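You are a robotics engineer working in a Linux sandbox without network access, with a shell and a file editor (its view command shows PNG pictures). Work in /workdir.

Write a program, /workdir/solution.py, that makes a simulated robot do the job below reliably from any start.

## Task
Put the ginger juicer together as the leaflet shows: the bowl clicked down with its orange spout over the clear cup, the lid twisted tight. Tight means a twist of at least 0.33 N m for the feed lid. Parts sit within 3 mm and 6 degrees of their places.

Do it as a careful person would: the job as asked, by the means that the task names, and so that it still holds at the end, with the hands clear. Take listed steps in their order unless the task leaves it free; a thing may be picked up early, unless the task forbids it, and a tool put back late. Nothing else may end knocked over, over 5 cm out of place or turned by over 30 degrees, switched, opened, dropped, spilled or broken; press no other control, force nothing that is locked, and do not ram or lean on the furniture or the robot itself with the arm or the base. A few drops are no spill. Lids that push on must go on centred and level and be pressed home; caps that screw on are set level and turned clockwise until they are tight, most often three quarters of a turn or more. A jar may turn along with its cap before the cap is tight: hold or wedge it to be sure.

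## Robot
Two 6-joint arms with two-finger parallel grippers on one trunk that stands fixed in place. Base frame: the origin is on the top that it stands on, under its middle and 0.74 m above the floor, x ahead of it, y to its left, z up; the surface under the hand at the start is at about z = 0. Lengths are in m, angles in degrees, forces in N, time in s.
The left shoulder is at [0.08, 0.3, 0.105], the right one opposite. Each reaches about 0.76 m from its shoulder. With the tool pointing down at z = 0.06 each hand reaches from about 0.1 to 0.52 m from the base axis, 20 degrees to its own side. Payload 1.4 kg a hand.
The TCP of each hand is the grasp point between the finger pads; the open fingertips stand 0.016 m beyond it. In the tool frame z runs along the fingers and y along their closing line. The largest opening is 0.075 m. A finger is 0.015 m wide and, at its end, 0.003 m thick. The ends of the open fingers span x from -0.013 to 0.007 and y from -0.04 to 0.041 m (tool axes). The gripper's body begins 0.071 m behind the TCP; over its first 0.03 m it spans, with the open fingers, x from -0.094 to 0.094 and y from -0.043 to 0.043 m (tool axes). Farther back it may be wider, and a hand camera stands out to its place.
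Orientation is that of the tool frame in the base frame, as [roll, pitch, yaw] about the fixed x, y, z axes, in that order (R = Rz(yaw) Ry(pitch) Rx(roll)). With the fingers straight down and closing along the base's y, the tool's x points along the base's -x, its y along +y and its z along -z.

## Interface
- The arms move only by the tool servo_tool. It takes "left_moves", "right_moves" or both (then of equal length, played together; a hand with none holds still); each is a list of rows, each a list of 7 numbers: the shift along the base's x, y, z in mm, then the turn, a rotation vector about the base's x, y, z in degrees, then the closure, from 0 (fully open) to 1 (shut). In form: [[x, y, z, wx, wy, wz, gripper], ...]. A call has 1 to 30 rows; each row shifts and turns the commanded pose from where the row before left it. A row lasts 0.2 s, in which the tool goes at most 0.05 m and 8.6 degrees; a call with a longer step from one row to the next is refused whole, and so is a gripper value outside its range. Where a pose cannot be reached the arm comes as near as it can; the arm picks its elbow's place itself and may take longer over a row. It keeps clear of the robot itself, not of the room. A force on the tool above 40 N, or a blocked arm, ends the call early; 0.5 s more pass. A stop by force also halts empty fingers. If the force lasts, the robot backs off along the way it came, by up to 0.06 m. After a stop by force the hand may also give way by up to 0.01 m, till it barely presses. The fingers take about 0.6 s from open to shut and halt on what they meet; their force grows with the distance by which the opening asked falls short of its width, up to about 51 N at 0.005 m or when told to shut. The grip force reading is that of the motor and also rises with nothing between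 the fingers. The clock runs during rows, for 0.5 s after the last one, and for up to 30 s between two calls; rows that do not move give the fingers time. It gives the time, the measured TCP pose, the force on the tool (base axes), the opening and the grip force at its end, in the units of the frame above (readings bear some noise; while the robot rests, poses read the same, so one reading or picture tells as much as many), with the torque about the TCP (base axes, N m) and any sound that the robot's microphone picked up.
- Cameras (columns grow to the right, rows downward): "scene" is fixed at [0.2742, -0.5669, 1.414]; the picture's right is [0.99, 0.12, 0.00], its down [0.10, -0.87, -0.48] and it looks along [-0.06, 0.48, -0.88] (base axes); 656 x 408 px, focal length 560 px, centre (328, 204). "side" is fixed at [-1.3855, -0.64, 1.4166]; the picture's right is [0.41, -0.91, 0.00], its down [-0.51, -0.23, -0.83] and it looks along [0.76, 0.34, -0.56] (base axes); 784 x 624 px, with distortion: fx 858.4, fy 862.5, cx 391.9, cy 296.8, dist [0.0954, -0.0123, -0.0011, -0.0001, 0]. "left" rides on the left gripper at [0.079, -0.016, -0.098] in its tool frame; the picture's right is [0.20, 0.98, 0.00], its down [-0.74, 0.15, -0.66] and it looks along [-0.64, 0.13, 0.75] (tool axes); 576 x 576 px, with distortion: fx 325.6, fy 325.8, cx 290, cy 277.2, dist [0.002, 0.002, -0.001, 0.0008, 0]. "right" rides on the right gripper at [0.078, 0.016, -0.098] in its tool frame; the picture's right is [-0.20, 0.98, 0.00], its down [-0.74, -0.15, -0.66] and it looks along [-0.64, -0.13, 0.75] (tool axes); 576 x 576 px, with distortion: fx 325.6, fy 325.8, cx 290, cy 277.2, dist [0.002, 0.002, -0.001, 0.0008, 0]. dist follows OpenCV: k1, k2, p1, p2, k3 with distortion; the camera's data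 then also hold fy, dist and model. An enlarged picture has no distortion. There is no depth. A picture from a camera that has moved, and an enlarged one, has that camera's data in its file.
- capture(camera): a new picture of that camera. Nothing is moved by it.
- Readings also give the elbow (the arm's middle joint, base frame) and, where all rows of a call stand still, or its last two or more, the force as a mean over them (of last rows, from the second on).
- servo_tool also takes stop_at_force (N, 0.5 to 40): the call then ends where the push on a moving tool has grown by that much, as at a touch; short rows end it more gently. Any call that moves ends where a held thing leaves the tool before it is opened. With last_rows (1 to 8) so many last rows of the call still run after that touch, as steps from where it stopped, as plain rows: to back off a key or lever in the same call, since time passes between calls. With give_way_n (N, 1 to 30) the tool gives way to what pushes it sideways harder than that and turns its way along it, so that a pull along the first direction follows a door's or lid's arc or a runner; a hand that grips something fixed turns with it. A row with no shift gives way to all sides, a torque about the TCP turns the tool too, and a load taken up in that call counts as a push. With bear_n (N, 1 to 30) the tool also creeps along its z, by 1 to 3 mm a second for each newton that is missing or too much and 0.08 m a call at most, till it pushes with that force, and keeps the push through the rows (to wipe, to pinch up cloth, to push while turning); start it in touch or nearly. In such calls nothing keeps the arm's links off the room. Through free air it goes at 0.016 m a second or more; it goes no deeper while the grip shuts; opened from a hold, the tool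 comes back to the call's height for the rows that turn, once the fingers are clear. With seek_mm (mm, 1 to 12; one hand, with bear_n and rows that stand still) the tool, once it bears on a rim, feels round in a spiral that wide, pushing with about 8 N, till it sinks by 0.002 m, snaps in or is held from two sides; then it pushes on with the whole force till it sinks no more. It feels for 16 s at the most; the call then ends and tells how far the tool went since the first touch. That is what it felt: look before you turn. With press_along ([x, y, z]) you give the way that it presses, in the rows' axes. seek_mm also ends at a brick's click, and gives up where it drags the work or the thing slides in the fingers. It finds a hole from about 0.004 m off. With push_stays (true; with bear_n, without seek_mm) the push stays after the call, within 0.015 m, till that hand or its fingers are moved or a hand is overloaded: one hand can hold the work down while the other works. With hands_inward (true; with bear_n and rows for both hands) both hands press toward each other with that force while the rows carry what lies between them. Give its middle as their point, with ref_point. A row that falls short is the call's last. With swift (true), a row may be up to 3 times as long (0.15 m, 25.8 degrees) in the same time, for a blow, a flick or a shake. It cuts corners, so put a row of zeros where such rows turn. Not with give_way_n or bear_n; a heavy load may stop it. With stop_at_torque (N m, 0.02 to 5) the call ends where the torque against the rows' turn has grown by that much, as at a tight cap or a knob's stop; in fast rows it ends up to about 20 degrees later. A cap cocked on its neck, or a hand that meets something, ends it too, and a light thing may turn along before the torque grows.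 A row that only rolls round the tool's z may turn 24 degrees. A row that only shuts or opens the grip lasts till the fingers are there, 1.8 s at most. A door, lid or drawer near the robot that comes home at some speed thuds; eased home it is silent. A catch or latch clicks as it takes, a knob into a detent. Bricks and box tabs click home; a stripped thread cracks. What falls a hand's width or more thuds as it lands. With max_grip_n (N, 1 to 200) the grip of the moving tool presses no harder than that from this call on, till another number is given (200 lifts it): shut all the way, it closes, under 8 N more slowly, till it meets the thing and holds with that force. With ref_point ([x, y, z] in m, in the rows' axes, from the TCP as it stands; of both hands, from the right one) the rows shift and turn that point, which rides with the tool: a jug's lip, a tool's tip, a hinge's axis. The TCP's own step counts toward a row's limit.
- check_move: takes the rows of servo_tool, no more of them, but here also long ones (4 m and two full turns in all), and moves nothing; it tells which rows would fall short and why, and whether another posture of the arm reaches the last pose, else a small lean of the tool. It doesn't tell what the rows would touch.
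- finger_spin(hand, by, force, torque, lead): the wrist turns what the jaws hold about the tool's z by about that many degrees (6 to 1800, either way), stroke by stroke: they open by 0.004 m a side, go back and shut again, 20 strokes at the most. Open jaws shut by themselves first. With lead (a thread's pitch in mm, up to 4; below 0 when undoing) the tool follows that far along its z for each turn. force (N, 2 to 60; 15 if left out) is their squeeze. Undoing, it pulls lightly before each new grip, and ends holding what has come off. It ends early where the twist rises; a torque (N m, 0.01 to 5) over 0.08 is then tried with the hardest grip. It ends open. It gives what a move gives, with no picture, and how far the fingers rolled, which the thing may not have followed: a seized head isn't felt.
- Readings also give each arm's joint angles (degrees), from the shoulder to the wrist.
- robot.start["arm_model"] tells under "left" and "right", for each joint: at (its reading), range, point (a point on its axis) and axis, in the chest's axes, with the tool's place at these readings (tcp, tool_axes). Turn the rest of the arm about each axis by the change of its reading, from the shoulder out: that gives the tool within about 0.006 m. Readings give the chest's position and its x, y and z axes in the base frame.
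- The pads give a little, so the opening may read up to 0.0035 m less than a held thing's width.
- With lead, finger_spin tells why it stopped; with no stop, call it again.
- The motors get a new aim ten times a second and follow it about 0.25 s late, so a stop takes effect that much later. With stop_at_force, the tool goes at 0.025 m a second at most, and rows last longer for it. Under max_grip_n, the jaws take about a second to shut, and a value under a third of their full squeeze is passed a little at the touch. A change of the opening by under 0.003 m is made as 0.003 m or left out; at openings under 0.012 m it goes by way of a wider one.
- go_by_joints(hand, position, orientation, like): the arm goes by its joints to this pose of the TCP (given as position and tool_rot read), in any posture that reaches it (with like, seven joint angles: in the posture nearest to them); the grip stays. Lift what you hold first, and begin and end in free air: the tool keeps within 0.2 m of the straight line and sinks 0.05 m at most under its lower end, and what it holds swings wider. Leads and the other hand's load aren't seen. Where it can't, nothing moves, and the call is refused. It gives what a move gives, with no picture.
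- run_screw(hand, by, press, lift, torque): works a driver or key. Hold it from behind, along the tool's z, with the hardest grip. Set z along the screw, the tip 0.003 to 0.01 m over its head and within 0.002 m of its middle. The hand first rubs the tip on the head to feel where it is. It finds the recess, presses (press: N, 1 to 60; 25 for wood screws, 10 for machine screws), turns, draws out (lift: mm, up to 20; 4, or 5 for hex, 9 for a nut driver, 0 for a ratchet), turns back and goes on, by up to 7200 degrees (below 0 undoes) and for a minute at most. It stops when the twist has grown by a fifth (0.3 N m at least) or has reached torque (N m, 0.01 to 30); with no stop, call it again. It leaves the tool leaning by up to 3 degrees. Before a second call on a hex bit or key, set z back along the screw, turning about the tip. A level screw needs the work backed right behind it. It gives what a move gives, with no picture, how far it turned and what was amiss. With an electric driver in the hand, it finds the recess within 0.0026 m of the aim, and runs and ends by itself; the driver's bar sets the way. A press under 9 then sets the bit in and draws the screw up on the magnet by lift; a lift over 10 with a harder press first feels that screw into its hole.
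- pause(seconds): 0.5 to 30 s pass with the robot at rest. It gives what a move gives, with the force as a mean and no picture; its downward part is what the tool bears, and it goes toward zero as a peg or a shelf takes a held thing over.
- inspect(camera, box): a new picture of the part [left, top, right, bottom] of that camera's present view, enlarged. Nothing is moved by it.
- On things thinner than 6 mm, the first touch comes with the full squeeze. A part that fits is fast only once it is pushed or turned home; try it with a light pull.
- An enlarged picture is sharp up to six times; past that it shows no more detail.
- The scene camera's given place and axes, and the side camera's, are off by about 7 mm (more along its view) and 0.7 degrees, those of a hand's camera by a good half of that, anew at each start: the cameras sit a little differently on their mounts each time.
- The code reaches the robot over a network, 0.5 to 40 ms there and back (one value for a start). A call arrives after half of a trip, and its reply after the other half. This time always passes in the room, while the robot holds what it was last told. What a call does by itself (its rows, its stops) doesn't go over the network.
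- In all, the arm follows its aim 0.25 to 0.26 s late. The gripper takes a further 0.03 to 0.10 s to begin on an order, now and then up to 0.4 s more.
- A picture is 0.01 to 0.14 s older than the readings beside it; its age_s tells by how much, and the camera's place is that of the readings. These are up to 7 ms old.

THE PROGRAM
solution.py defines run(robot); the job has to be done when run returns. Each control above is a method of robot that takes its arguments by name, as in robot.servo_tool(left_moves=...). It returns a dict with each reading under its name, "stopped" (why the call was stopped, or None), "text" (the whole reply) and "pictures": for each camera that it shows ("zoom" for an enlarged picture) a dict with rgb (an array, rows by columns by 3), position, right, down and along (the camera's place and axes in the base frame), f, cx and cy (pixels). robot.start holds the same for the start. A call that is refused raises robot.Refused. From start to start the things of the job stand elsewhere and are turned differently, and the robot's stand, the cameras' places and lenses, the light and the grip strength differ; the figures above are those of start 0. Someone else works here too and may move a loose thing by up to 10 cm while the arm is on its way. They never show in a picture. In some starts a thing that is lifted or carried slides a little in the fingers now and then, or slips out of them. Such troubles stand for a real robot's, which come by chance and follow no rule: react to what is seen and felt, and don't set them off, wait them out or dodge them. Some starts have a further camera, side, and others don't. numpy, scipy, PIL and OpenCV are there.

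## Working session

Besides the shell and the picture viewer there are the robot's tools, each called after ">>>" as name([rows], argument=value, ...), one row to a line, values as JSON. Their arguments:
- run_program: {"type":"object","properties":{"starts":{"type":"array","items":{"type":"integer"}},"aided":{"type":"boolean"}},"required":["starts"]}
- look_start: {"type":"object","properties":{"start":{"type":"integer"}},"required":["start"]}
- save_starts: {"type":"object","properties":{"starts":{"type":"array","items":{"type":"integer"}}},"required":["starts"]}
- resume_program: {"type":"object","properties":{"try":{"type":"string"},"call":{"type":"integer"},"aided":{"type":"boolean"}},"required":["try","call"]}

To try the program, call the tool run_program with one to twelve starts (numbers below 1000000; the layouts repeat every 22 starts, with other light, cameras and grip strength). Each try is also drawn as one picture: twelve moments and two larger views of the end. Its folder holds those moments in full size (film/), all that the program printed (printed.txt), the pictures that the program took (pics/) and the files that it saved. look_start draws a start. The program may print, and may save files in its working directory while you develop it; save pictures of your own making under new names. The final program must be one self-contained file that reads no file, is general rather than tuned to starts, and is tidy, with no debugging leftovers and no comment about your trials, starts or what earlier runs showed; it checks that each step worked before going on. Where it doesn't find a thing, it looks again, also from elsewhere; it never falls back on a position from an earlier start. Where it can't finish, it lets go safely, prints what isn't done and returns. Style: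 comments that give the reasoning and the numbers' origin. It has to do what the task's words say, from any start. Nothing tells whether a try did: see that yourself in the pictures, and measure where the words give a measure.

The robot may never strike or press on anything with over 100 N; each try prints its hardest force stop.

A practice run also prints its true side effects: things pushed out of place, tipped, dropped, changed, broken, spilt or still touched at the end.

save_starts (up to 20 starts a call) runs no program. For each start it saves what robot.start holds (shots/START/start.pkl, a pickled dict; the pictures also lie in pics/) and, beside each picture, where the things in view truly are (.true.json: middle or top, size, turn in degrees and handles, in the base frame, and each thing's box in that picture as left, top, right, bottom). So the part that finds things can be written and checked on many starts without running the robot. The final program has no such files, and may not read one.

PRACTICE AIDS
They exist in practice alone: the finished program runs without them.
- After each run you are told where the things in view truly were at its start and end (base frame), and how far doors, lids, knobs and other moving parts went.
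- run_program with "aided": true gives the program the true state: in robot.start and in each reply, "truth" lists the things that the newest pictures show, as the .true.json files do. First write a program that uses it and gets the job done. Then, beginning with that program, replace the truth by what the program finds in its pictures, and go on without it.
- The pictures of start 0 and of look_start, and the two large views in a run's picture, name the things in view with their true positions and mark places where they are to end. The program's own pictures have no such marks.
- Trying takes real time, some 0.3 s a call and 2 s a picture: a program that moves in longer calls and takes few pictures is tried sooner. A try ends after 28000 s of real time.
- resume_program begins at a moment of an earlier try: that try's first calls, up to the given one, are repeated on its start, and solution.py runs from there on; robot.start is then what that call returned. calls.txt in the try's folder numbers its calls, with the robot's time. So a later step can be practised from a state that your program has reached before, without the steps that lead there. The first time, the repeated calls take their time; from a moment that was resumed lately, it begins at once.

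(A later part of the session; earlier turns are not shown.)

```bash
cd /workdir/src; cat p8_job.py
```

```text
# ---------------------------------------------------------------------------------------------
# Taking and setting down
# ---------------------------------------------------------------------------------------------

# How a part may have slid between the pads: in their plane, and turning about their closing line.
SLIDES = twist(grid(np.arange(-12, 13, 3) * MM, [0], np.arange(-6, 19, 3) * MM, [0], np.arange(-24, 25, 3) * DEG, [0]))
LEAST_SUPPORT = 0.2  # with less of its outline borne out, a part is not where it is thought to be


class Handling(Cell):
    def __init__(self, robot):
        super().__init__(robot)
        self.mounted = []
        self.lost = {}  # where each part was last that has slipped from the fingers or been moved

    def settle(self):
        """A picture is up to 0.14 s older than its readings, so the arms must be at rest for it."""
        reply = self.robot.pause(seconds=0.5)
        for arm in self.arms:
            arm.read(reply)

    def face(self, arm, points, wish, room=None):
        """Brings the camera to where it sees the most of these points; wish rates the postures further."""
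        if arm.closure:
            arm.open_to(FULL_WIDTH)
        room = room or self.room(arm)
        postures = self.viewpoints(arm, points.mean(0)[None], (0.2, 0.42), (3, 75), 26)
        merit = 2 * self.in_sight(arm, postures, points).mean(1) + wish(postures)
        best = self.best_free(arm, postures, merit, room)
        eyes = arm.camera(postures[best])[:, None, None, :3, 3]
        # Lines of sight start 60 mm out from the points, clear of the thing that these lie on.
        rays = points[::4, None] + np.arange(0.06, 0.2, 0.025)[:, None] * unit(eyes - points[::4, None])
        hidden = np.array([(np.minimum(room.distance(ray, room.tubes), room.distance_to_balls(ray, *room.others)) < 0)
                           .any(1).mean() for ray in rays])
        self.go_to_first(arm, postures[best[np.argsort(2 * hidden - merit[best])]])

    def recheck(self, name):
        """Whether a part and its neighbours are, in the views, where they were. Those that are not are lost."""
        loose = {other: loose_spread(other, 4, 0.3 if on_table(pose) else 3)
                 for other, pose in self.poses.items() if other in PARTS and other not in self.mounted}
        result = fit(self.views, self.poses, loose, reach=6 * MM, camera_spread=spread(2, 0.4))
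        gone = [other for other in loose if result.support[other] < LEAST_SUPPORT
                and (other == name or result.seen[other] > 0.6)]
        if name not in gone:
            self.poses[name] = standing(result.poses[name]) if on_table(self.poses[name]) else result.poses[name]
        self.lost.update({other: self.poses.pop(other) for other in gone})
        return not gone

    def look_again(self, arm, name, near):
        """Takes a close look at a part, from a posture near the given one; whether all is as it was."""
        points = carry(self.poses[name], points_on(BULK[name]))
        self.face(arm, points, lambda postures: sharpness(arm.camera(postures), points[:1])[:, 0]
                  - length(postures - near) / (200 * DEG))
        self.views = self.pictures(arm)
        return self.recheck(name)

    def post_observer(self, arm, part, target, tools):
        """Brings the other camera beside the target, clear of the arm's way down to these tool frames.

        Returns the point that it is to watch, or None if there is no room for it.
        """
        observer = self.other(arm)
        room = self.room(observer)
        for posture in arm.posture(tools):
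            room.add(arm, posture, arm.hand())
        mouth = raised(target, part.gates[0][0] * MM)
        ring = BULK[part.name][:, 3].max() * spin(2, TURNS[::3])[:, :, 0]
        points = np.vstack([carry(mouth, ring + z * UP) for z in (-0.04, 0, 0.04)])
        own = unit((arm.camera() - target)[:2, 3])

        def wish(postures):
            # Best is close by, a little from above, and square to the other camera's line of sight.
            way = (observer.camera(postures) - mouth)[:, :3, 3]
            return -0.5 * abs(unit(way[:, :2]) @ own) - abs(unit(way)[:, 2] - 0.35) - 2 * length(way)

        try:
            self.face(observer, points, wish, room)
        except NoWay:
            return None
        return mouth[:3, 3] + 25 * MM * UP

    def measure(self, views, name, *guesses):
        """A part's pose and its support. With two cameras, the juicer serves as the gauge.

        Against a busy background a wrong pose may fit a little better than the true one, so the fit
        from a later, less likely guess counts only if it is clearly better.
        """
        gauges = [other for other in ("base", "bowl", "cage", "lid") if other != name and other in ("base", *self.mounted)]
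        options = dict(anchors=gauges) if len(views) > 1 else dict(camera_spread=spread(0, 0))
        pose, support = None, -1.0
        for guess in guesses:
            result = fit(views, {**self.poses, name: guess}, {name: loose_spread(name, 3, 2)}, **options)
            if result.support[name] > 1.2 * support + 0.05:
                pose, support = result.poses[name], result.support[name]
        return pose, support

    def pictures(self, arm, focus=None):
        """The arm's own view and, given a point, the other camera's enlarged view of that."""
        self.settle()
        return [self.picture(arm)] + ([] if focus is None else [self.picture(self.other(arm), focus, 0.11)])

    def watch(self, arm, focus=None, trust=1.0):
        """Measures where the held part is, and so how it sits in the hand; whether it could be made out.

        With a trust under 1, a small change is put down in part to the error of the measure.
        """
        name, views, expected = arm.held.name, self.pictures(arm, focus), arm.load()
        if not arm.holds():
            raise Trouble(f"the {name} has slipped from the fingers")
        slid = arm.tool() @ np.vstack([np.eye(4)[None], SLIDES]) @ arm.grip
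        scores = scan(views[:1], name, {name: expected}, inverse(expected) @ slid, 2 * MM)
        guesses = [expected, slid[scores.argmax()]] if scores.max() > 1.2 * scores[0] else [expected]
        pose, support = self.measure(views, name, *guesses)
        if support > LEAST_SUPPORT:
            change = untwist(inverse(expected) @ pose)
            arm.grip = arm.grip @ twist(change * (trust if length(change[:3]) < 3 * MM else 1.0))
        return support > LEAST_SUPPORT

    def reach(self, arm, part, grip, short=0.0):
        """Brings the open fingers down round a part, or so much short of that; returns where the part is."""
        pose = self.poses[part.name]
        near = short_of(part, pose)
        arm.open_to(part.opening * MM)
        self.travel(arm, arm.over(near @ inverse(grip), headroom(part, pose, self.poses) - (near - pose)[2, 3]))
        arm.glide(arm.line(near @ inverse(grip)))
        if part.name not in self.mounted:
            # From so near, the camera gives the part's place in the hand's own terms.
            pose, support = self.measure(self.pictures(arm), part.name, pose)
            if support < LEAST_SUPPORT:
                raise Trouble(f"the {part.name} is no longer where it was")
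        goal, back = raised(pose @ inverse(grip), short), unit((short_of(part, pose) - pose)[:3, 3])
        # Friction alone may keep the hand 7 mm short, but less with each try; a rim keeps it 10 mm or more.
        for allowed in (3.5, 3.5, 6):
            arm.glide(arm.line(goal))
            if (arm.tool() - goal)[:3, 3] @ back < allowed * MM:
                return pose
        raise Trouble(f"the fingers came down on the {part.name}")

    def grasp(self, arm, part, pose):
        del self.poses[part.name]
        arm.held, arm.grip, self.views = part, inverse(arm.tool()) @ pose, []
        arm.shut(part.force)
        if not arm.holds():
            raise Trouble(f"the fingers missed the {part.name}: they are {arm.width / MM:.0f} mm apart")

    def release(self, arm):
        """Takes the strain off the joints first, or the hand would spring aside with the part."""
        self.poses[arm.held.name] = arm.load()
        arm.glide([arm.q], learn=False)
        part, arm.held = arm.held, None
        arm.open_to(part.opening * MM)

    def withdraw(self, arm):
        """Rises straight up until the hand is clear, or as far as the joints allow."""
        postures = arm.line(arm.tool(arm.over(arm.tool(), 0.16)), step=5 * MM)
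        gaps = self.room(arm).clearance(np.vstack([arm.q, postures]), arm.hand())
        count = np.minimum(gaps, TRAVEL_MARGIN + 2 * MM).argmax()
        if count:
            arm.glide(postures[:count], learn=False)

    def take(self, arm, part, grip):
        """Picks a part up. False if it, or a neighbour, turned out to be elsewhere."""
        lift = headroom(part, self.poses[part.name], self.poses)
        if not self.look_again(arm, part.name, arm.over(self.poses[part.name] @ inverse(grip), lift)):
            return False
        self.grasp(arm, part, self.reach(arm, part, grip))
        arm.glide(arm.line(arm.tool(arm.over(arm.tool(), lift))))
        self.watch(arm)
        return True

    def rate_place(self, arm, part, place):
        """How freely the held part can be set down at a place, turned by each of TURNS."""
        return rate_grips(arm, self.other(arm), part, place, turned(arm.grip, -TURNS), self.poses)

    def bring(self, arm, part, target, any_way_round):
        """Carries the held part over the target; returns that, turned as suits the arm where this is free."""
        merit = within(self.rate_place(arm, part, target), part.swing)
        best = (2 * merit + within(merit, 1)).argmax() if any_way_round else 0
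        if merit[best] < -0.1:
            raise NoWay(f"the {part.name} cannot be set down as it lies in the hand")
        target = turned(target, TURNS[best])
        self.travel(arm, arm.over(target @ inverse(arm.grip), headroom(part, target, self.poses)))
        return target

    def put_down(self, arm, part, place, any_way_round=True):
        place = self.bring(arm, part, place, any_way_round)
        self.watch(arm)
        arm.carry_to(raised(place, 15 * MM))
        # Far from the base the table's height is known to 2 mm; the soft joints take up the rest.
        arm.carry_to(raised(place, -1 * MM), learn=False)
        self.release(arm)
        if not tipped(place):
            self.poses[part.name] = standing(self.poses[part.name])
        self.withdraw(arm)

    def put_aside(self, arm, part):
        """Sets the held part down where that is easiest: upright if its grip allows it, or else on its side."""
        for attitudes in (UPRIGHT, on_its_side(part.name)[::2]):
            places = free_places(part.name, self.poses, attitudes)
            merits = [self.rate_place(arm, part, place).max() for place in places]
            if max(merits) > 0:
                break
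        self.put_down(arm, part, places[np.argmax(merits)])
```

```bash
cd /workdir/src; cat p9_job.py
```

```text
# ---------------------------------------------------------------------------------------------
# The job
# ---------------------------------------------------------------------------------------------

def offset(pose, target):
    """How far a pose is off the target: across its axis, in height, and in lean."""
    way = (pose - target)[:3, 3]
    return length(way[:2]), way[2], lean(pose)


LID_TRAVEL = 3.5 * MM  # down its thread, from loose to tight


class Job(Handling):
    def __init__(self, robot):
        super().__init__(robot)
        self.twisted, self.free_run = 0.0, []  # how far the lid has been turned; the moments read while it ran free

    def pass_gate(self, arm, part, target, focus, gate, play):
        """Lines the held part up at this height over its place, then lowers it into what lies beneath."""
        depth = max(gate - 9.5 * MM, part.drop * MM)
        # The joints' friction is learnt over the first stages, so the last one ends within a millimetre.
        stages = [stage for stage in (32, 14, 6.5) if gate + (stage + 2) * MM < offset(arm.load(), target)[1]] + [0]
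        for attempt in range(8):
            for stage in stages:
                arm.carry_to(raised(target, gate + stage * MM))
                seen = stage in (14, 0) and self.watch(arm, focus, trust=0.6 if attempt else 1.0)
            stages = (12, 6, 0)
            across, _, tilt = offset(arm.load(), target)
            if seen and across < play * (1 + 0.15 * attempt) and tilt < 2 * DEG:
                if depth < gate:
                    arm.carry_to(raised(target, depth), learn=False)
                print('GATE', part.name, attempt, round((offset(arm.load(), target)[1] - depth) / MM, 1)) #DEV
                if offset(arm.load(), target)[1] < depth + 3.5 * MM:
                    return
        raise Trouble(f"the {part.name} does not go in")

    def meet_hexagon(self, arm, target):
        """Sets the auger on the shaft's hexagon; returns the target turned to match.

        The auger rests 21 mm over its place until it is within 12 degrees of the hexagon's turn.
        """
        for angle in np.array([0, 7, 14, 21, 28, -7, -14, -21, -28]) * DEG:
            arm.carry_to(raised(turned(target, angle), 21 * MM), push=4, learn=False)
            if offset(arm.load(), target)[1] < 17.5 * MM:
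                break
        else:
            raise Trouble("the auger does not find the shaft's hexagon")
        print('HEX', angle / DEG, offset(arm.load(), target)[1] / MM) #DEV
        # To get to the middle of that play: lightly held, so that the fingers slip, on to its end, then back by half.
        way = -1 if angle > 0 else 1
        arm.carry_to(raised(turned(target, angle), 6 * MM), learn=False)
        arm.shut(12)
        arm.carry_to(raised(turned(target, angle + way * 28 * DEG), 4 * MM), learn=False)
        print('HEX end', arm.moment, arm.width / MM); JOB.robot.capture(camera=self.other(arm).name); print(true_rel('auger')) #DEV
        return turned(target, angle + way * 15 * DEG)

    def sits(self, arm, part, target, focus):
        """Whether the part that has been let go lies in its place."""
        pose, support = self.measure(self.pictures(arm, focus), part.name, target, self.poses[part.name])
        # Its top is what shows best. A part that is held up by a rim lies 4 mm or more too high.
        top = frame(p=height_of(part.name) * UP)
        across, height, tilt = offset(pose @ top, target @ top)
        turn = abs(wrap(heading(pose) - heading(target))) * (part.name == "bowl")
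        print('SITS', part.name, across / MM, height / MM, tilt / DEG, support) #DEV
        good = (support > LEAST_SUPPORT and across < 4.5 * MM and abs(height) < 3.5 * MM
                and tilt < part.slant * DEG and turn < 5 * DEG)
        self.poses[part.name] = target if good or part.name in self.mounted else pose
        return good

    def set_in(self, arm, part):
        """Takes the held part to its place and lets it go there; whether it has come to sit."""
        target = self.bring(arm, part, place_of(part.name, self.poses["base"]), part.name != "bowl")
        heights = np.array([0, 0.5]) * headroom(part, target, self.poses)
        focus = self.post_observer(arm, part, target, raised(target, heights) @ inverse(arm.grip))
        self.watch(arm)
        for gate, play in part.gates:
            self.pass_gate(arm, part, target, focus, gate * MM, play * MM)
        if part.name == "auger":
            target = self.meet_hexagon(arm, target)
        if part.drop < part.gates[-1][0]:
            arm.carry_to(raised(target, part.drop * MM), learn=False)
        self.release(arm)
        self.withdraw(arm)
        return self.sits(arm, part, target, focus)

    def mount(self, part):
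        """Takes a part to its place, or one stage nearer; whether it is there."""
        self.get_ready()
        if part.name in self.mounted:
            return True
        try:
            part, arm, grip, stopover = plan(self.arms, part, self.poses)
        except NoWay:
            # It may have been mistaken, or a neighbour that seems to be in the way may have gone.
            self.lost[part.name], self.views = self.poses.pop(part.name), []
            self.get_ready()
            self.recheck(part.name)
            raise
        print('PLAN', part.name, arm.name, round(180 - lean(grip) / DEG), None if stopover is None else stopover[:2, 3]) #DEV
        if self.take(arm, part, grip):
            if stopover is not None:
                self.put_down(arm, part, stopover, part.name != "bowl")
            elif self.set_in(arm, part):
                self.mounted.append(part.name)
        return part.name in self.mounted

    def click_bowl(self):
        """Pushes the bowl down until its catch is heard. That takes about 20 N, or 30 N as commanded."""
        def clicked():
            return any("snap" in arm.heard for arm in self.arms)

        self.get_ready()
        if not clicked():
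            arm, grip = best_grip(self.arms, BOWL_FLOOR, rate_both(self.arms, BOWL_FLOOR, self.poses["bowl"], self.poses))
            tool = self.reach(arm, BOWL_FLOOR, grip, short=5 * MM) @ inverse(grip)
            for push in (15, 24, 32, 40, 48):
                arm.glide(arm.line(tool), push=push, learn=False)
                print('PUSH', push, arm.force, arm.heard) #DEV
                if clicked():
                    break
            arm.glide(arm.line(raised(tool, 10 * MM)), learn=False)
        return clicked()

    def stroke(self, arm):
        """Turns the held lid clockwise by up to 80 degrees; whether its stop was felt.

        The lid runs free for 60 degrees. Over the next 30 its twist grows to about 0.35 N m, and
        there it stops hard. The joints' friction shows in the reading, so the free run is the zero.
        """
        held, angle, stiff = arm.load(), 0.0, 0.0
        while angle < 78 * DEG:
            # At the stop, each degree adds 0.3 N m.
            step = (8 if self.twisted < 40 * DEG else 4 if stiff == 0 and self.twisted < 76 * DEG else 1.5) * DEG
            angle, self.twisted = angle + step, self.twisted + step
            # The hand follows the lid down its thread.
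            arm.carry_to(raised(turned(held, -angle), (arm.load() - held)[2, 3]), push=3, learn=False)
            moment = arm.moment[2] + np.cross((arm.tool() - held)[:3, 3], arm.force)[2]
            if self.twisted < 42 * DEG:
                self.free_run.append(moment)
            twisting = moment - min(np.median(self.free_run), 0.25)  # friction alone stays under 0.25 N m
            stiff = stiff + step if twisting > 0.3 else 0.0
            print(f'TWIST {self.twisted / DEG:.0f} read {wrap(heading(held) - heading(arm.load())) / DEG:.0f} z {(arm.load() - held)[2, 3] / MM:.1f} M {moment:.2f} {twisting:.2f}', arm.force) #DEV
            # Weak fingers slip at the stop before they reach 0.65 N m.
            if twisting > 0.65 or (stiff > 30 * DEG and twisting > 0.4):
                return True
        return False

    def tighten_lid(self):
        """Turns the lid, stroke by stroke, up to its stop; whether it is tight and level."""
        lid = PARTS["lid"]
        if not self.mount(lid):
            return False
        # A stroke of 80 degrees is 4 columns to either side of its middle.
        arm, grip = best_grip(self.arms, lid, within(rate_both(self.arms, lid, self.poses["lid"], self.poses), 4))
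        grip = turned(grip, -40 * DEG)
        start = self.reach(arm, lid, grip)
        for _ in range(4):
            self.grasp(arm, lid, start)
            stopped = self.stroke(arm)
            if stopped and self.twisted < 45 * DEG:
                # So early a stop means that it is cocked: it is turned back, to be set on anew.
                arm.carry_to(start, learn=False)
                self.release(arm)
                self.mounted.remove("lid")
                self.twisted, self.free_run = 0.0, []
                raise Trouble("the lid jams")
            self.release(arm)
            if stopped:
                self.withdraw(arm)
                tight = raised(place_of("lid", self.poses["base"]), -LID_TRAVEL)
                return self.sits(arm, lid, tight, self.post_observer(arm, lid, tight, arm.tool()[None]))
            back = np.linspace(wrap(heading(self.poses["lid"]) - heading(start)), 0, 20)
            arm.glide(arm.posture(turned(start, back[1:]) @ inverse(grip)))
        return False

    def clear_hands(self):
        """Gets both hands empty and out of the way, whatever has gone before."""
        for arm in self.arms:
            name = arm.held and arm.held.name
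            if name in self.mounted:
                self.release(arm)
            elif name and not arm.holds():
                self.release(arm)
                self.lost[name] = self.poses.pop(name)
            self.withdraw(arm)
        for arm in self.arms:
            if arm.held:
                with suppress(NoWay):
                    self.park(self.other(arm))
                self.put_aside(arm, arm.held)
        self.park_both()
        return True

    def get_ready(self):
        """Clears the hands and finds whatever is not known."""
        self.clear_hands()
        # Bold things come first, since what is found cannot be mistaken for a later one.
        for name in ("leaflet", "lid", "cage", "strainer", "pulp cup", "bowl", "pusher", "auger", "juice cup"):
            if name in self.lost:
                self.seek(name, around(self.lost[name][:3, 3], 0.14), fallen=True)
                del self.lost[name]
            elif name not in self.poses:
                self.seek(name, LEAFLET_AREA if name == "leaflet" else TABLE)
        self.park_both()

    def steps(self):
        yield "find the juicer's base", self.survey
        for part in PARTS.values():
            yield f"set the {part.name} in its place", partial(self.mount, part)
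            if part.name == "bowl":
                yield "click the bowl down", self.click_bowl
            if part.name == "lid":
                yield "twist the lid tight", self.tighten_lid

    def carry_out(self, text, step):
        """Repeats a step until it reports that it has worked; whether it did."""
        for _ in range(10):
            try:
                if step():
                    return True
            except (Trouble, self.robot.Refused) as trouble:
                print(f"Trying to {text}: {trouble}.")
        return False


def run(robot):
    job = Job(robot)
    steps = list(job.steps())
    while steps and job.carry_out(*steps[0]):
        steps.pop(0)
    if not job.carry_out("take the hands clear", job.clear_hands):
        steps.append(("take the hands clear", None))
    print("Not done: " + "; ".join(text for text, _ in steps) + "." if steps else "The juicer is put together.")
```

```bash
cd /workdir/src; cat p1_geometry.py p2_shapes.py
```

```text
"""Puts the ginger juicer together, in the order of its leaflet.

The arms' readings are off by degrees, and the parts fit with a play of 1 to 2 mm. So everything
is measured with the two hand cameras, by laying the parts' known outlines over the edges in the
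pictures. The base serves as the gauge from which each arm's errors are learnt. While one hand
sets a part in, the other hand's camera watches from the side.

Lengths are in metres and angles in radians; tables of shapes are written in millimetres.
A frame is a 4 x 4 matrix. Most functions also take arrays of frames or postures.
"""
from contextlib import suppress
from copy import copy
from dataclasses import dataclass, replace
from functools import partial

import cv2
import numpy as np
from scipy.optimize import least_squares
from scipy.spatial.transform import Rotation

MM, DEG = 1e-3, np.pi / 180
UP = np.array([0.0, 0.0, 1.0])


class Trouble(Exception):
    """A step did not work; the message says what was seen or felt."""


class NoWay(Trouble):
    """A move was not begun, since no way for it was found."""


# ---------------------------------------------------------------------------------------------
# Frames
# ---------------------------------------------------------------------------------------------

def spin(axis, angle):
    """The rotation about x, y or z (axis 0, 1 or 2)."""
    angle = np.asarray(angle, float)
    i, j = (axis + 1) % 3, (axis + 2) % 3
    R = np.zeros(angle.shape + (3, 3))
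    R[..., axis, axis] = 1
    R[..., i, i] = R[..., j, j] = np.cos(angle)
    R[..., j, i], R[..., i, j] = np.sin(angle), -np.sin(angle)
    return R


def frame(R=np.eye(3), p=(0, 0, 0)):
    p = np.asarray(p, float)
    T = np.zeros(np.broadcast_shapes(R.shape[:-2], p.shape[:-1]) + (4, 4))
    T[..., :3, :3], T[..., :3, 3], T[..., 3, 3] = R, p, 1
    return T


def inverse(T):
    R = np.swapaxes(T[..., :3, :3], -1, -2)
    return frame(R, -(R @ T[..., :3, 3:])[..., 0])


def carry(T, points):
    """Points given in frame T, in the frame that T is given in."""
    return points @ np.swapaxes(T[..., :3, :3], -1, -2) + T[..., None, :3, 3]


def twist(v):
    """The frame of a shift v[:3] and a rotation vector v[3:]."""
    return frame(Rotation.from_rotvec(v[..., 3:]).as_matrix(), v[..., :3])


def untwist(T):
    return np.concatenate([T[..., :3, 3], Rotation.from_matrix(T[..., :3, :3]).as_rotvec()], -1)


def raised(T, height):
    return frame(p=np.multiply.outer(height, UP)) @ T


def turned(T, angle):
    """T turned about its own z."""
    return T @ frame(spin(2, angle))


def heading(T):
    return np.arctan2(T[..., 1, 0], T[..., 0, 0])


def lean(T):
    return np.arccos(np.clip(T[..., 2, 2], -1, 1))


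def standing(T):
    """T set upright on the table."""
    return frame(spin(2, heading(T)), T[..., :3, 3] * [1, 1, 0])


def on_table(T):
    """Whether a part at T stands upright on the table; the base's plate is 12 mm high."""
    return T[2, 3] < 6 * MM and lean(T) < 5 * DEG


def tipped(T):
    return lean(T) > 45 * DEG


def wrap(angle):
    return (angle + np.pi) % (2 * np.pi) - np.pi


def length(v):
    return np.linalg.norm(v, axis=-1)


def unit(v):
    return v / np.maximum(length(v), 1e-12)[..., None]


def squared_distances(a, b):
    """From each of the points a to each of the points b."""
    return abs((a ** 2).sum(-1)[..., None] + (b ** 2).sum(-1)[..., None, :] - 2 * a @ np.swapaxes(b, -1, -2))


def grid(*axes):
    """All combinations of the given values, one to a row."""
    return np.stack(np.meshgrid(*axes, indexing="ij"), -1).reshape(-1, len(axes)).astype(float)


def spread(shift, turn):
    """Six standard deviations from those of the shifts (mm) and of the turns (degrees)."""
    return np.r_[np.broadcast_to(shift, 3) * MM, np.broadcast_to(turn, 3) * DEG] + 1e-7


# ---------------------------------------------------------------------------------------------
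# The arm's build. Lengths and ranges are those of robot.start["arm_model"]; side is 1 for the
# left arm and -1 for its mirror image. A posture q holds the six joints that move.
# ---------------------------------------------------------------------------------------------

SHOULDER_OFFSET, UPPER_ARM, FOREARM, WRIST = 0.02, 0.264, np.array([0.245, 0, 0.060]), 0.074
TCP_FROM_WRIST = np.array([0.044, 0.0, 0.1663])
# The elbow (third) and the wrist's yaw (fifth) are kept from where the arm is singular.
JOINT_RANGE = np.array([[-148, -70, 22, -88, 20, -118], [173, 118, 175, 88, 160, 118]]) * DEG


def foot(side):
    return np.array([0.06, 0.3 * side, 0.105])


def link_frames(side, q):
    """The frames of the upper arm, the forearm, the wrist and the tool."""
    q = np.moveaxis(q, -1, 0)
    upper = frame(spin(2, -side * q[0]), foot(side)) @ frame(spin(1, q[1]), (SHOULDER_OFFSET, 0, 0))
    fore = upper @ frame(spin(1, q[2] - np.pi / 2), (0, 0, UPPER_ARM))
    wrist = fore @ frame(spin(1, q[3]), FOREARM)
    roll = spin(2, side * (q[4] - np.pi / 2)) @ spin(0, -side * q[5]) @ spin(1, np.pi / 2)
    return upper, fore, wrist, wrist @ frame(roll, (WRIST, 0, 0)) @ frame(p=TCP_FROM_WRIST)


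def posture_for(side, T):
    """The posture that puts the tool at T; NaN where it is out of reach."""
    R = T[..., :3, :3]
    x, y, z = np.moveaxis(T[..., :3, 3] - R @ TCP_FROM_WRIST - foot(side), -1, 0)
    azimuth = np.arctan2(y, x)
    # What is left of the rotation is pitch (joints 2 to 4), yaw (joint 5) and roll (joint 6).
    M = spin(2, -azimuth) @ R @ spin(1, -np.pi / 2)
    pitch = wrap(np.arctan2(-M[..., 2, 0], M[..., 0, 0]) - np.pi / 2) + np.pi / 2
    yaw = np.arcsin(np.clip(M[..., 1, 0], -1, 1))
    roll = np.arctan2(-M[..., 1, 2], M[..., 1, 1])
    out, up = np.hypot(x, y) - SHOULDER_OFFSET - WRIST * np.cos(pitch), z + WRIST * np.sin(pitch)
    a, b, c = UPPER_ARM, length(FOREARM), np.hypot(out, up)
    with np.errstate(invalid="ignore"):
        shoulder = np.arctan2(out, up) - np.arccos((a * a + c * c - b * b) / (2 * a * c))
        elbow = np.pi - np.arccos((a * a + b * b - c * c) / (2 * a * b))
    elbow = elbow + np.arctan2(FOREARM[2], FOREARM[0])
    return np.stack([-side * azimuth, shoulder, elbow, pitch - shoulder - elbow + np.pi / 2,
                     np.pi / 2 + side * yaw, -side * roll], -1)


def joint_room(q):
    """How far the posture is from the nearest end of a joint's range, or from folding over the foot."""
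    slope = q[..., 1] + q[..., 2] - np.pi / 2
    out = (SHOULDER_OFFSET + UPPER_ARM * np.sin(q[..., 1]) + FOREARM[0] * np.cos(slope)
           + FOREARM[2] * np.sin(slope) + WRIST * np.cos(slope + q[..., 3]))
    # With the wrist within 0.08 m of the first joint's axis, that joint is nearly singular.
    room = np.minimum(np.minimum(q - JOINT_RANGE[0], JOINT_RANGE[1] - q).min(-1), (out - 0.08) / UPPER_ARM)
    return np.nan_to_num(room, nan=-np.pi)


def tool_axes(azimuth, tilt):
    """Fingers down, swung by tilt toward the azimuth; they close level, the camera is on the low side."""
    return spin(2, azimuth) @ spin(1, np.pi - tilt)


def camera_mount(side):
    """The hand camera's frame (right, down, along) in the tool frame, as the robot gives it."""
    along = unit(np.array([-0.643, 0.133 * side, 0.754]))
    down = unit(np.cross(along, [0.2026 * side, 0.979, 0]))
    return frame(np.c_[np.cross(down, along), down, along], (0.0785, -0.0164 * side, -0.0976))


# Cross sections of a finger, measured in pictures: z, least x, most x, thickness (tool frame).
FINGER = np.array([(15, -6, 8, 2.5), (-12.5, -26, 8, 6.4), (-34, -46, 8, 15.5),
                   (-48, -93, 8, 21.5), (-71, -93, 5, 25)]) * MM
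FULL_WIDTH = 0.075


def finger_corners(width, levels=FINGER[:, 0]):
    """The corners of both fingers' cross sections at these z: (finger, level, corner, xyz)."""
    back, front, thick = (np.interp(-levels, -FINGER[:, 0], FINGER[:, k]) for k in (1, 2, 3))
    one = np.array([[x, width / 2 + y, levels] for x in (back, front) for y in (0 * thick, thick)])
    one = one.transpose(2, 0, 1)
    return np.array([one, one * [1, -1, 1]])


def ball_chain(start, end, radius, count):
    return np.c_[np.linspace(start, end, count), np.full(count, radius)] * MM


def hand_balls(side, width):
    """Balls (x, y, z, radius) that stand for the gripper and its camera, in the tool frame."""
    corners = finger_corners(width, np.array([15, 8, 0, -12, -24, -36, -48, -66]) * MM)
    points = np.vstack([corners.reshape(-1, 3), (corners[:, 4:, 1] + corners[:, 4:, 3]).reshape(-1, 3) / 2])
    body = np.c_[grid([-80, -44, -8], [-34, 0, 34], [-76]), np.full(9, 17)] * MM
    camera = ball_chain((30, -8 * side, -95), (84, -17 * side, -103), 0, 3)
    camera[:, 3] = np.array([12, 12, 27]) * MM
    return np.vstack([np.c_[points, np.zeros(len(points))], body, camera,
                      ball_chain((-44, 0, -110), (-44, 0, -170), 36, 3)])


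# Balls for the upper arm, the forearm and the wrist, in their frames.
LINK_BALLS = (ball_chain((0, 0, 0), (0, 0, 264), 45, 6),
              ball_chain((45, 0, 55), (245, 0, 60), 42, 5),
              ball_chain((37, 0, 0), (74, 0, 0), 42, 2))


# ---------------------------------------------------------------------------------------------
# The things' shapes, measured in enlarged pictures from many sides
# ---------------------------------------------------------------------------------------------

# A tint weighs red, green and blue so that a body comes out higher than what lies behind it.
DARK, PALE, RUDDY, CLEAR = (-1, -1, -1), (1, 0, 0), (1, -1, 0), (0, 0, 0)


class Lathed:
    """A body of revolution about the z of frame `at`.

    profile: corners (radius, z), counter-clockwise, so that the outside is met going up.
    quiet:   corners that make no edge in a picture.
    rough:   sides whose silhouette is not the profile's.
    gap:     half the width of a cut right through the body along x.
    """

    def __init__(self, profile, tint, at=np.eye(4), quiet=(), rough=(), gap=0):
        self.profile = np.array(profile, float) * MM
        self.tint, self.at, self.quiet, self.rough, self.gap = tint, at, quiet, rough, gap * MM
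        self.sides = np.roll(self.profile, -1, 0) - self.profile
        self.normals = unit(self.sides[:, ::-1] * [1, -1])

    def edges(self, eye, step):
        """Points on the rims and flanks seen from eye: place, tangent, normal, whether on the silhouette."""
        eye = carry(inverse(self.at), eye[None])[0]
        eye_radius, eye_angle = max(length(eye[:2]), 1e-6), np.arctan2(eye[1], eye[0])
        rows = [np.zeros((0, 9))]  # radius, z, angle; tangent (out, up, around); normal (out, up); silhouette
        for i, (corner, side, normal) in enumerate(zip(self.profile, self.sides, self.normals)):
            if corner[0] > 0 and i not in self.quiet:
                count = max(8, int(2 * np.pi * corner[0] / step))
                rim = np.tile(np.r_[corner, 0, 0, 0, 1, unit(normal + self.normals[i - 1]), 0], (count, 1))
                rim[:, 2] = (np.arange(count) + 0.37 * i) * 2 * np.pi / count
                to_eye = np.c_[eye_radius * np.cos(rim[:, 2] - eye_angle), np.full(count, eye[2])] - corner
                rim[:, 8] = (to_eye @ normal > 0) != (to_eye @ self.normals[i - 1] > 0)
                rows.append(rim)
            if normal[0] > 0.2 and i not in self.rough:
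                # The silhouette lies where the line of sight is square to the normal.
                cos = (normal @ corner - normal[1] * eye[2]) / (normal[0] * eye_radius)
                count = round(length(side) / step)
                for sign in (-1, 1) if abs(cos) < 0.98 and count else ():
                    line = np.tile(np.r_[corner, eye_angle + sign * np.arccos(cos), unit(side), 0, normal, 1],
                                   (count, 1))
                    line[:, :2] += np.outer((np.arange(count) + 0.5) / count, side)
                    rows.append(line)
        rows = np.vstack(rows)
        rows = rows[abs(rows[:, 0] * np.sin(rows[:, 2])) >= self.gap]
        r, z, angle, out, up, around, n_out, n_up, silhouette = rows.T
        c, s, R = np.cos(angle), np.sin(angle), self.at[:3, :3].T
        return (carry(self.at, np.c_[r * c, r * s, z]),
                np.c_[out * c - around * s, out * s + around * c, up] @ R,
                np.c_[n_out * c, n_out * s, n_up] @ R, silhouette > 0)

    def hides(self, points, eye):
        """Whether the line from each point to the eye crosses one of the profile's cones."""
        if self.tint == CLEAR:
            return np.zeros(len(points), bool)
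        local = carry(inverse(self.at), np.vstack([points, eye]))
        (x, y, z), (dx, dy, dz) = local[:-1].T[..., None], (local[-1] - local[:-1]).T[..., None]
        (r0, z0), (dr, rise) = self.profile.T, self.sides.T
        rise = np.where(rise == 0, 2e-5, rise)  # a flat ring is taken as a very flat cone
        e, f = r0 + dr / rise * (z - z0), dr / rise * dz
        a, b, c = dx * dx + dy * dy - f * f, x * dx + y * dy - e * f, x * x + y * y - e * e
        with np.errstate(invalid="ignore", divide="ignore"):
            t = (-b + np.multiply.outer([-1, 1], np.sqrt(b * b - a * c))) / a
        u = (z + t * dz - z0) / rise
        return ((t > 0) & (t < 1) & (u >= 0) & (u <= 1)).any((0, 2))


class Slab:
    """A flat thing with a clockwise outline in the xy plane of frame `at`; it hides nothing."""

    def __init__(self, outline, thickness, tint, at=np.eye(4)):
        self.corners, self.thickness = np.array(outline, float) * MM, thickness * MM
        self.tint, self.at = tint, at

    def edges(self, eye, step):
        eye = carry(inverse(self.at), eye[None])[0]
        rows = []
        for start, end in zip(self.corners, np.roll(self.corners, -1, 0)):
            along = unit(end - start)
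            normal = np.array([-along[1], along[0]])
            # The silhouette is the lower edge on the near side and the upper edge on the far side.
            z, up = (0.3 * MM, -1) if (eye[:2] - start) @ normal > 0 else (self.thickness - 0.4 * MM, 1)
            count = max(1, round(length(end - start) / step))
            rows += [[*(start + u * (end - start)), z, *along, 0, *normal, up]
                     for u in (np.arange(count) + 0.5) / count]
        rows, R = np.array(rows), self.at[:3, :3].T
        return carry(self.at, rows[:, :3]), rows[:, 3:6] @ R, unit(rows[:, 6:]) @ R, np.ones(len(rows), bool)

    def hides(self, points, eye):
        return np.zeros(len(points), bool)


def tube(inner, outer, low, high, tint, **options):
    return Lathed([(outer, low), (outer, high), (inner, high), (inner, low)], tint, **options)


def spout(sign, tint):
    return Lathed([(0, 58), (7.3, 58), (7.3, 100), (0, 100)], tint, quiet=(1, 2),
                  at=frame(spin(1, sign * np.pi / 2), (0, 0, 10 * MM)))


RING_OFFSET = 108 * MM  # from the base's axis to each cup's ring; the orange one lies toward +x
CUP = [(0, 0), (25.8, 0), (28.5, 80), (25.8, 80), (23.5, 2), (0, 2)]
PLATE_QUARTER = np.array([(48, 76), (56, 74.5), (125, 50), (135, 45), (142, 37), (146, 24)])
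PLATE_HALF = np.vstack([PLATE_QUARTER, PLATE_QUARTER[::-1] * [1, -1]])
MOTOR = Lathed([(0, 12), (68.2, 12), (64.8, 115), (0, 115)], PALE, quiet=(2,))
BOWL = [tube(55, 58, 5, 66, CLEAR, quiet=(0, 3)),
        Lathed([(9.5, 0), (58, 0), (58, 5), (34.5, 5), (34.5, 11), (31.5, 11), (31.5, 5), (9.5, 5)],
               DARK, quiet=(0, 3, 6))]
SPOUTS = [spout(1, RUDDY), spout(-1, DARK)]
LEAFLET_WIDTH, LEAFLET_SLOPE, LEAFLET_LEAN = 424, 302, 28.3 * DEG

# Every shape stands on z = 0 about its own z axis. The bowl's orange spout points along +x.
SHAPES = {
    "motor": [MOTOR, tube(59.5, 64.7, 115, 127.5, DARK)],
    "base": [MOTOR, tube(59.5, 64.7, 115, 127.5, DARK, gap=14),
             Slab(np.vstack([PLATE_HALF, -PLATE_HALF]), 12, DARK),
             tube(28, 31.5, 12, 16, CLEAR, quiet=(0, 3), at=frame(p=(RING_OFFSET, 0, 0))),
             tube(28, 31.5, 12, 16, CLEAR, quiet=(0, 3), at=frame(p=(-RING_OFFSET, 0, 0)))],
    "juice cup": [Lathed(CUP, CLEAR)],
    "pulp cup": [Lathed(CUP, DARK, quiet=(4,))],
    "round of the bowl": BOWL,
    "spouts": SPOUTS,
    "bowl": BOWL + SPOUTS,
    "cage": [tube(48.9, 53.8, 0, 8, RUDDY), tube(48.9, 53.8, 60, 70, RUDDY)],
    "strainer": [Lathed([(9, 0), (30, 0), (30, 10), (45.5, 62), (47, 62), (47, 80), (43, 80), (43, 62),
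                         (27, 10), (27, 3), (9, 3)], DARK, quiet=(0, 3, 9))],
    "auger": [Lathed([(0, 0), (23, 0), (30.4, 54), (26, 61), (9, 63), (9, 82), (0, 82)], RUDDY, rough=(1,))],
    "lid": [Lathed([(59.5, 0), (62.5, 0), (62.5, 36.5), (24.2, 46.5), (24.2, 100), (21.2, 100),
                    (21.2, 43), (59.5, 33)], PALE, quiet=(0, 7))],
    "pusher": [Lathed([(0, 0), (19, 0), (19, 55), (24, 55), (24, 61), (13, 61), (14.4, 80.4), (12, 83),
                       (0, 83)], DARK, quiet=(2,))],
    # The printed face rises from the leaflet's y axis and leans back toward +x.
    "leaflet": [Slab(grid([0, LEAFLET_SLOPE], [-LEAFLET_WIDTH / 2, LEAFLET_WIDTH / 2])[[0, 1, 3, 2]], 0.7, PALE,
                     at=frame(spin(1, LEAFLET_LEAN - np.pi / 2)))],
}

# For keeping clear, each thing is a set of tubes along its z: x, y, inner and outer radius, z from, z to.
BULK = {name: np.array(tubes, float) * MM for name, tubes in {
    # The robot's own stand: each arm's foot on its plate, the camera mast, and all behind it, where the mast leans.
    "stand": [(60, y, 0, 48, 0, 130) for y in (-300, 300)] + [(58, y, 0, 42, 0, 12) for y in (-362, -238, 238, 362)]
             + [(0, 0, 0, 52, 0, 90), (-20, 0, 0, 45, 0, 300), (-290, 0, 0, 260, 0, 900)],
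    "base": [(0, 0, 0, 68, 0, 115), (0, 0, 59, 66, 115, 128), (0, 0, 0, 8, 115, 151),
             (-100, 0, 0, 55, 0, 16), (100, 0, 0, 55, 0, 16), (-35, 0, 0, 76, 0, 12), (35, 0, 0, 76, 0, 12)],
    "juice cup": [(0, 0, 25, 28.5, 0, 80)],
    "pulp cup": [(0, 0, 25, 28.5, 0, 80)],
    "bowl": [(0, 0, 55, 58, 0, 66), (0, 0, 0, 58, 0, 11)]
            + [(x, 0, 0, 10, 0, 18) for x in (-100, -84, -68, 68, 84, 100)],
    "cage": [(0, 0, 49, 54, 0, 70)],
    "strainer": [(0, 0, 43, 47, 62, 80), (0, 0, 0, 45, 0, 55)],
    "auger": [(0, 0, 0, 33, 0, 57), (0, 0, 0, 26, 57, 62), (0, 0, 0, 9, 62, 82)],
    "lid": [(0, 0, 0, 62.5, 0, 40), (0, 0, 0, 45, 40, 46), (0, 0, 0, 24.2, 46, 100)],
    "pusher": [(0, 0, 0, 19, 0, 55), (0, 0, 0, 24, 55, 61), (0, 0, 0, 14.4, 61, 83)],
}.items()}
STAND = {"stand": np.eye(4)}


def height_of(name):
    return BULK[name][:, 5].max()


def middle_of(name):
    return frame(p=height_of(name) / 2 * UP)


def upside_down(name):
    return frame(spin(0, np.pi), height_of(name) * UP)


def points_on(tubes):
    """Points on the outside of some tubes."""
    points = []
    for x, y, _, radius, low, high in tubes:
        angle, z = grid(np.linspace(0, 2 * np.pi, 3 + int(radius / (6 * MM)), endpoint=False),
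                        np.linspace(low, high, 1 + int(np.ceil((high - low) / (40 * MM))))).T
        points.append(np.c_[x + radius * np.cos(angle), y + radius * np.sin(angle), z])
    return np.vstack(points)


def lowest(name, pose):
    return carry(pose, points_on(BULK[name]))[:, 2].min()


@dataclass
class Part:
    """How a loose part is held and where it belongs; lengths in mm, forces in N."""
    name: str
    wall: float     # radius of the wall that is pinched; 0 where the fingers span the part
    tips: float     # height on the part down to which the fingertips reach
    opening: float  # of the fingers as they come and go
    width: float    # what the opening reads with the part held
    force: float    # of the grip
    weight: float
    seat: tuple     # x and z of its place in the base's frame
    gates: tuple    # heights over its place, just short of a tight spot, each with how well it is lined up there
    drop: float     # the height over its place at which it is let go
    slant: float    # the most that it may seem to lean when in its place, in degrees
    swing: int = 0  # by how many times 10 degrees it may have to be turned either way to go in
    tilt: int = 70  # by how many degrees at most the fingers are tilted from its axis
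    by_foot: bool = False  # whether it is held from its lower end; tips is then counted from its top


# In the leaflet's order. The cage and the strainer stand only 9 and 10 mm proud of what surrounds
# them, so the fingers may reach no deeper. The lid's seat is the start of its thread. The strainer
# and the lid are let go just over their last tight spot: free, they centre themselves from 2.5 mm off.
# A part that rests on a rim leans by 3 degrees, a cup by 4.4; the auger's flights blur its lean.
PARTS = {part.name: part for part in (
    Part("juice cup", 0, 52, 75, 54.5, 18, 0.3, (108, 12), ((7.5, 1.5),), 0.5, 3.2),
    Part("pulp cup", 0, 52, 75, 54.5, 18, 0.3, (-108, 12), ((7.5, 1.5),), 0.5, 3.2),
    Part("bowl", 56.5, 42, 32, 3.5, 50, 1.2, (0, 115), ((39.5, 2.2), (16, 1.5)), 2.5, 2.2),
    Part("cage", 51.3, 59.5, 30, 3.5, 50, 0.3, (0, 120), ((64.5, 1.3),), 3, 2.2),
    Part("strainer", 45, 68.5, 30, 3.5, 50, 0.6, (0, 120), ((34.5, 2.0), (10, 2.0)), 10, 2.2),
    Part("auger", 0, 65, 44, 17, 50, 2.0, (0, 124), ((30.5, 2.0),), 1, 6, swing=3),
    Part("lid", 0, 70, 75, 47.5, 50, 1.0, (0, 175), ((7, 1.3),), 7, 2.2),
    Part("pusher", 0, 63.5, 56, 27, 40, 0.5, (0, 216.5), ((58.5, 2.0),), 1.5, 3.2))}
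# The bowl clicks only under a push through its middle: with the fingertips on its floor, astride the shaft.
BOWL_FLOOR = replace(PARTS["bowl"], wall=0, tips=5, opening=36)
# A part that has tipped over needs steeper grips, but on all except the cups a shoulder is soon in the way.
TIPPED = {name: replace(part, tilt=130 if "cup" in name else 95) for name, part in PARTS.items()}
BY_THE_FOOT = {name: replace(TIPPED[name], wall=0, tips=tips, opening=75, width=width, by_foot=True)
               for name, tips, width in (("juice cup", 52, 53), ("pulp cup", 52, 53), ("strainer", 71, 59))}


def place_of(name, base):
    x, z = PARTS[name].seat
    return base @ frame(p=(x * MM, 0, z * MM))
```

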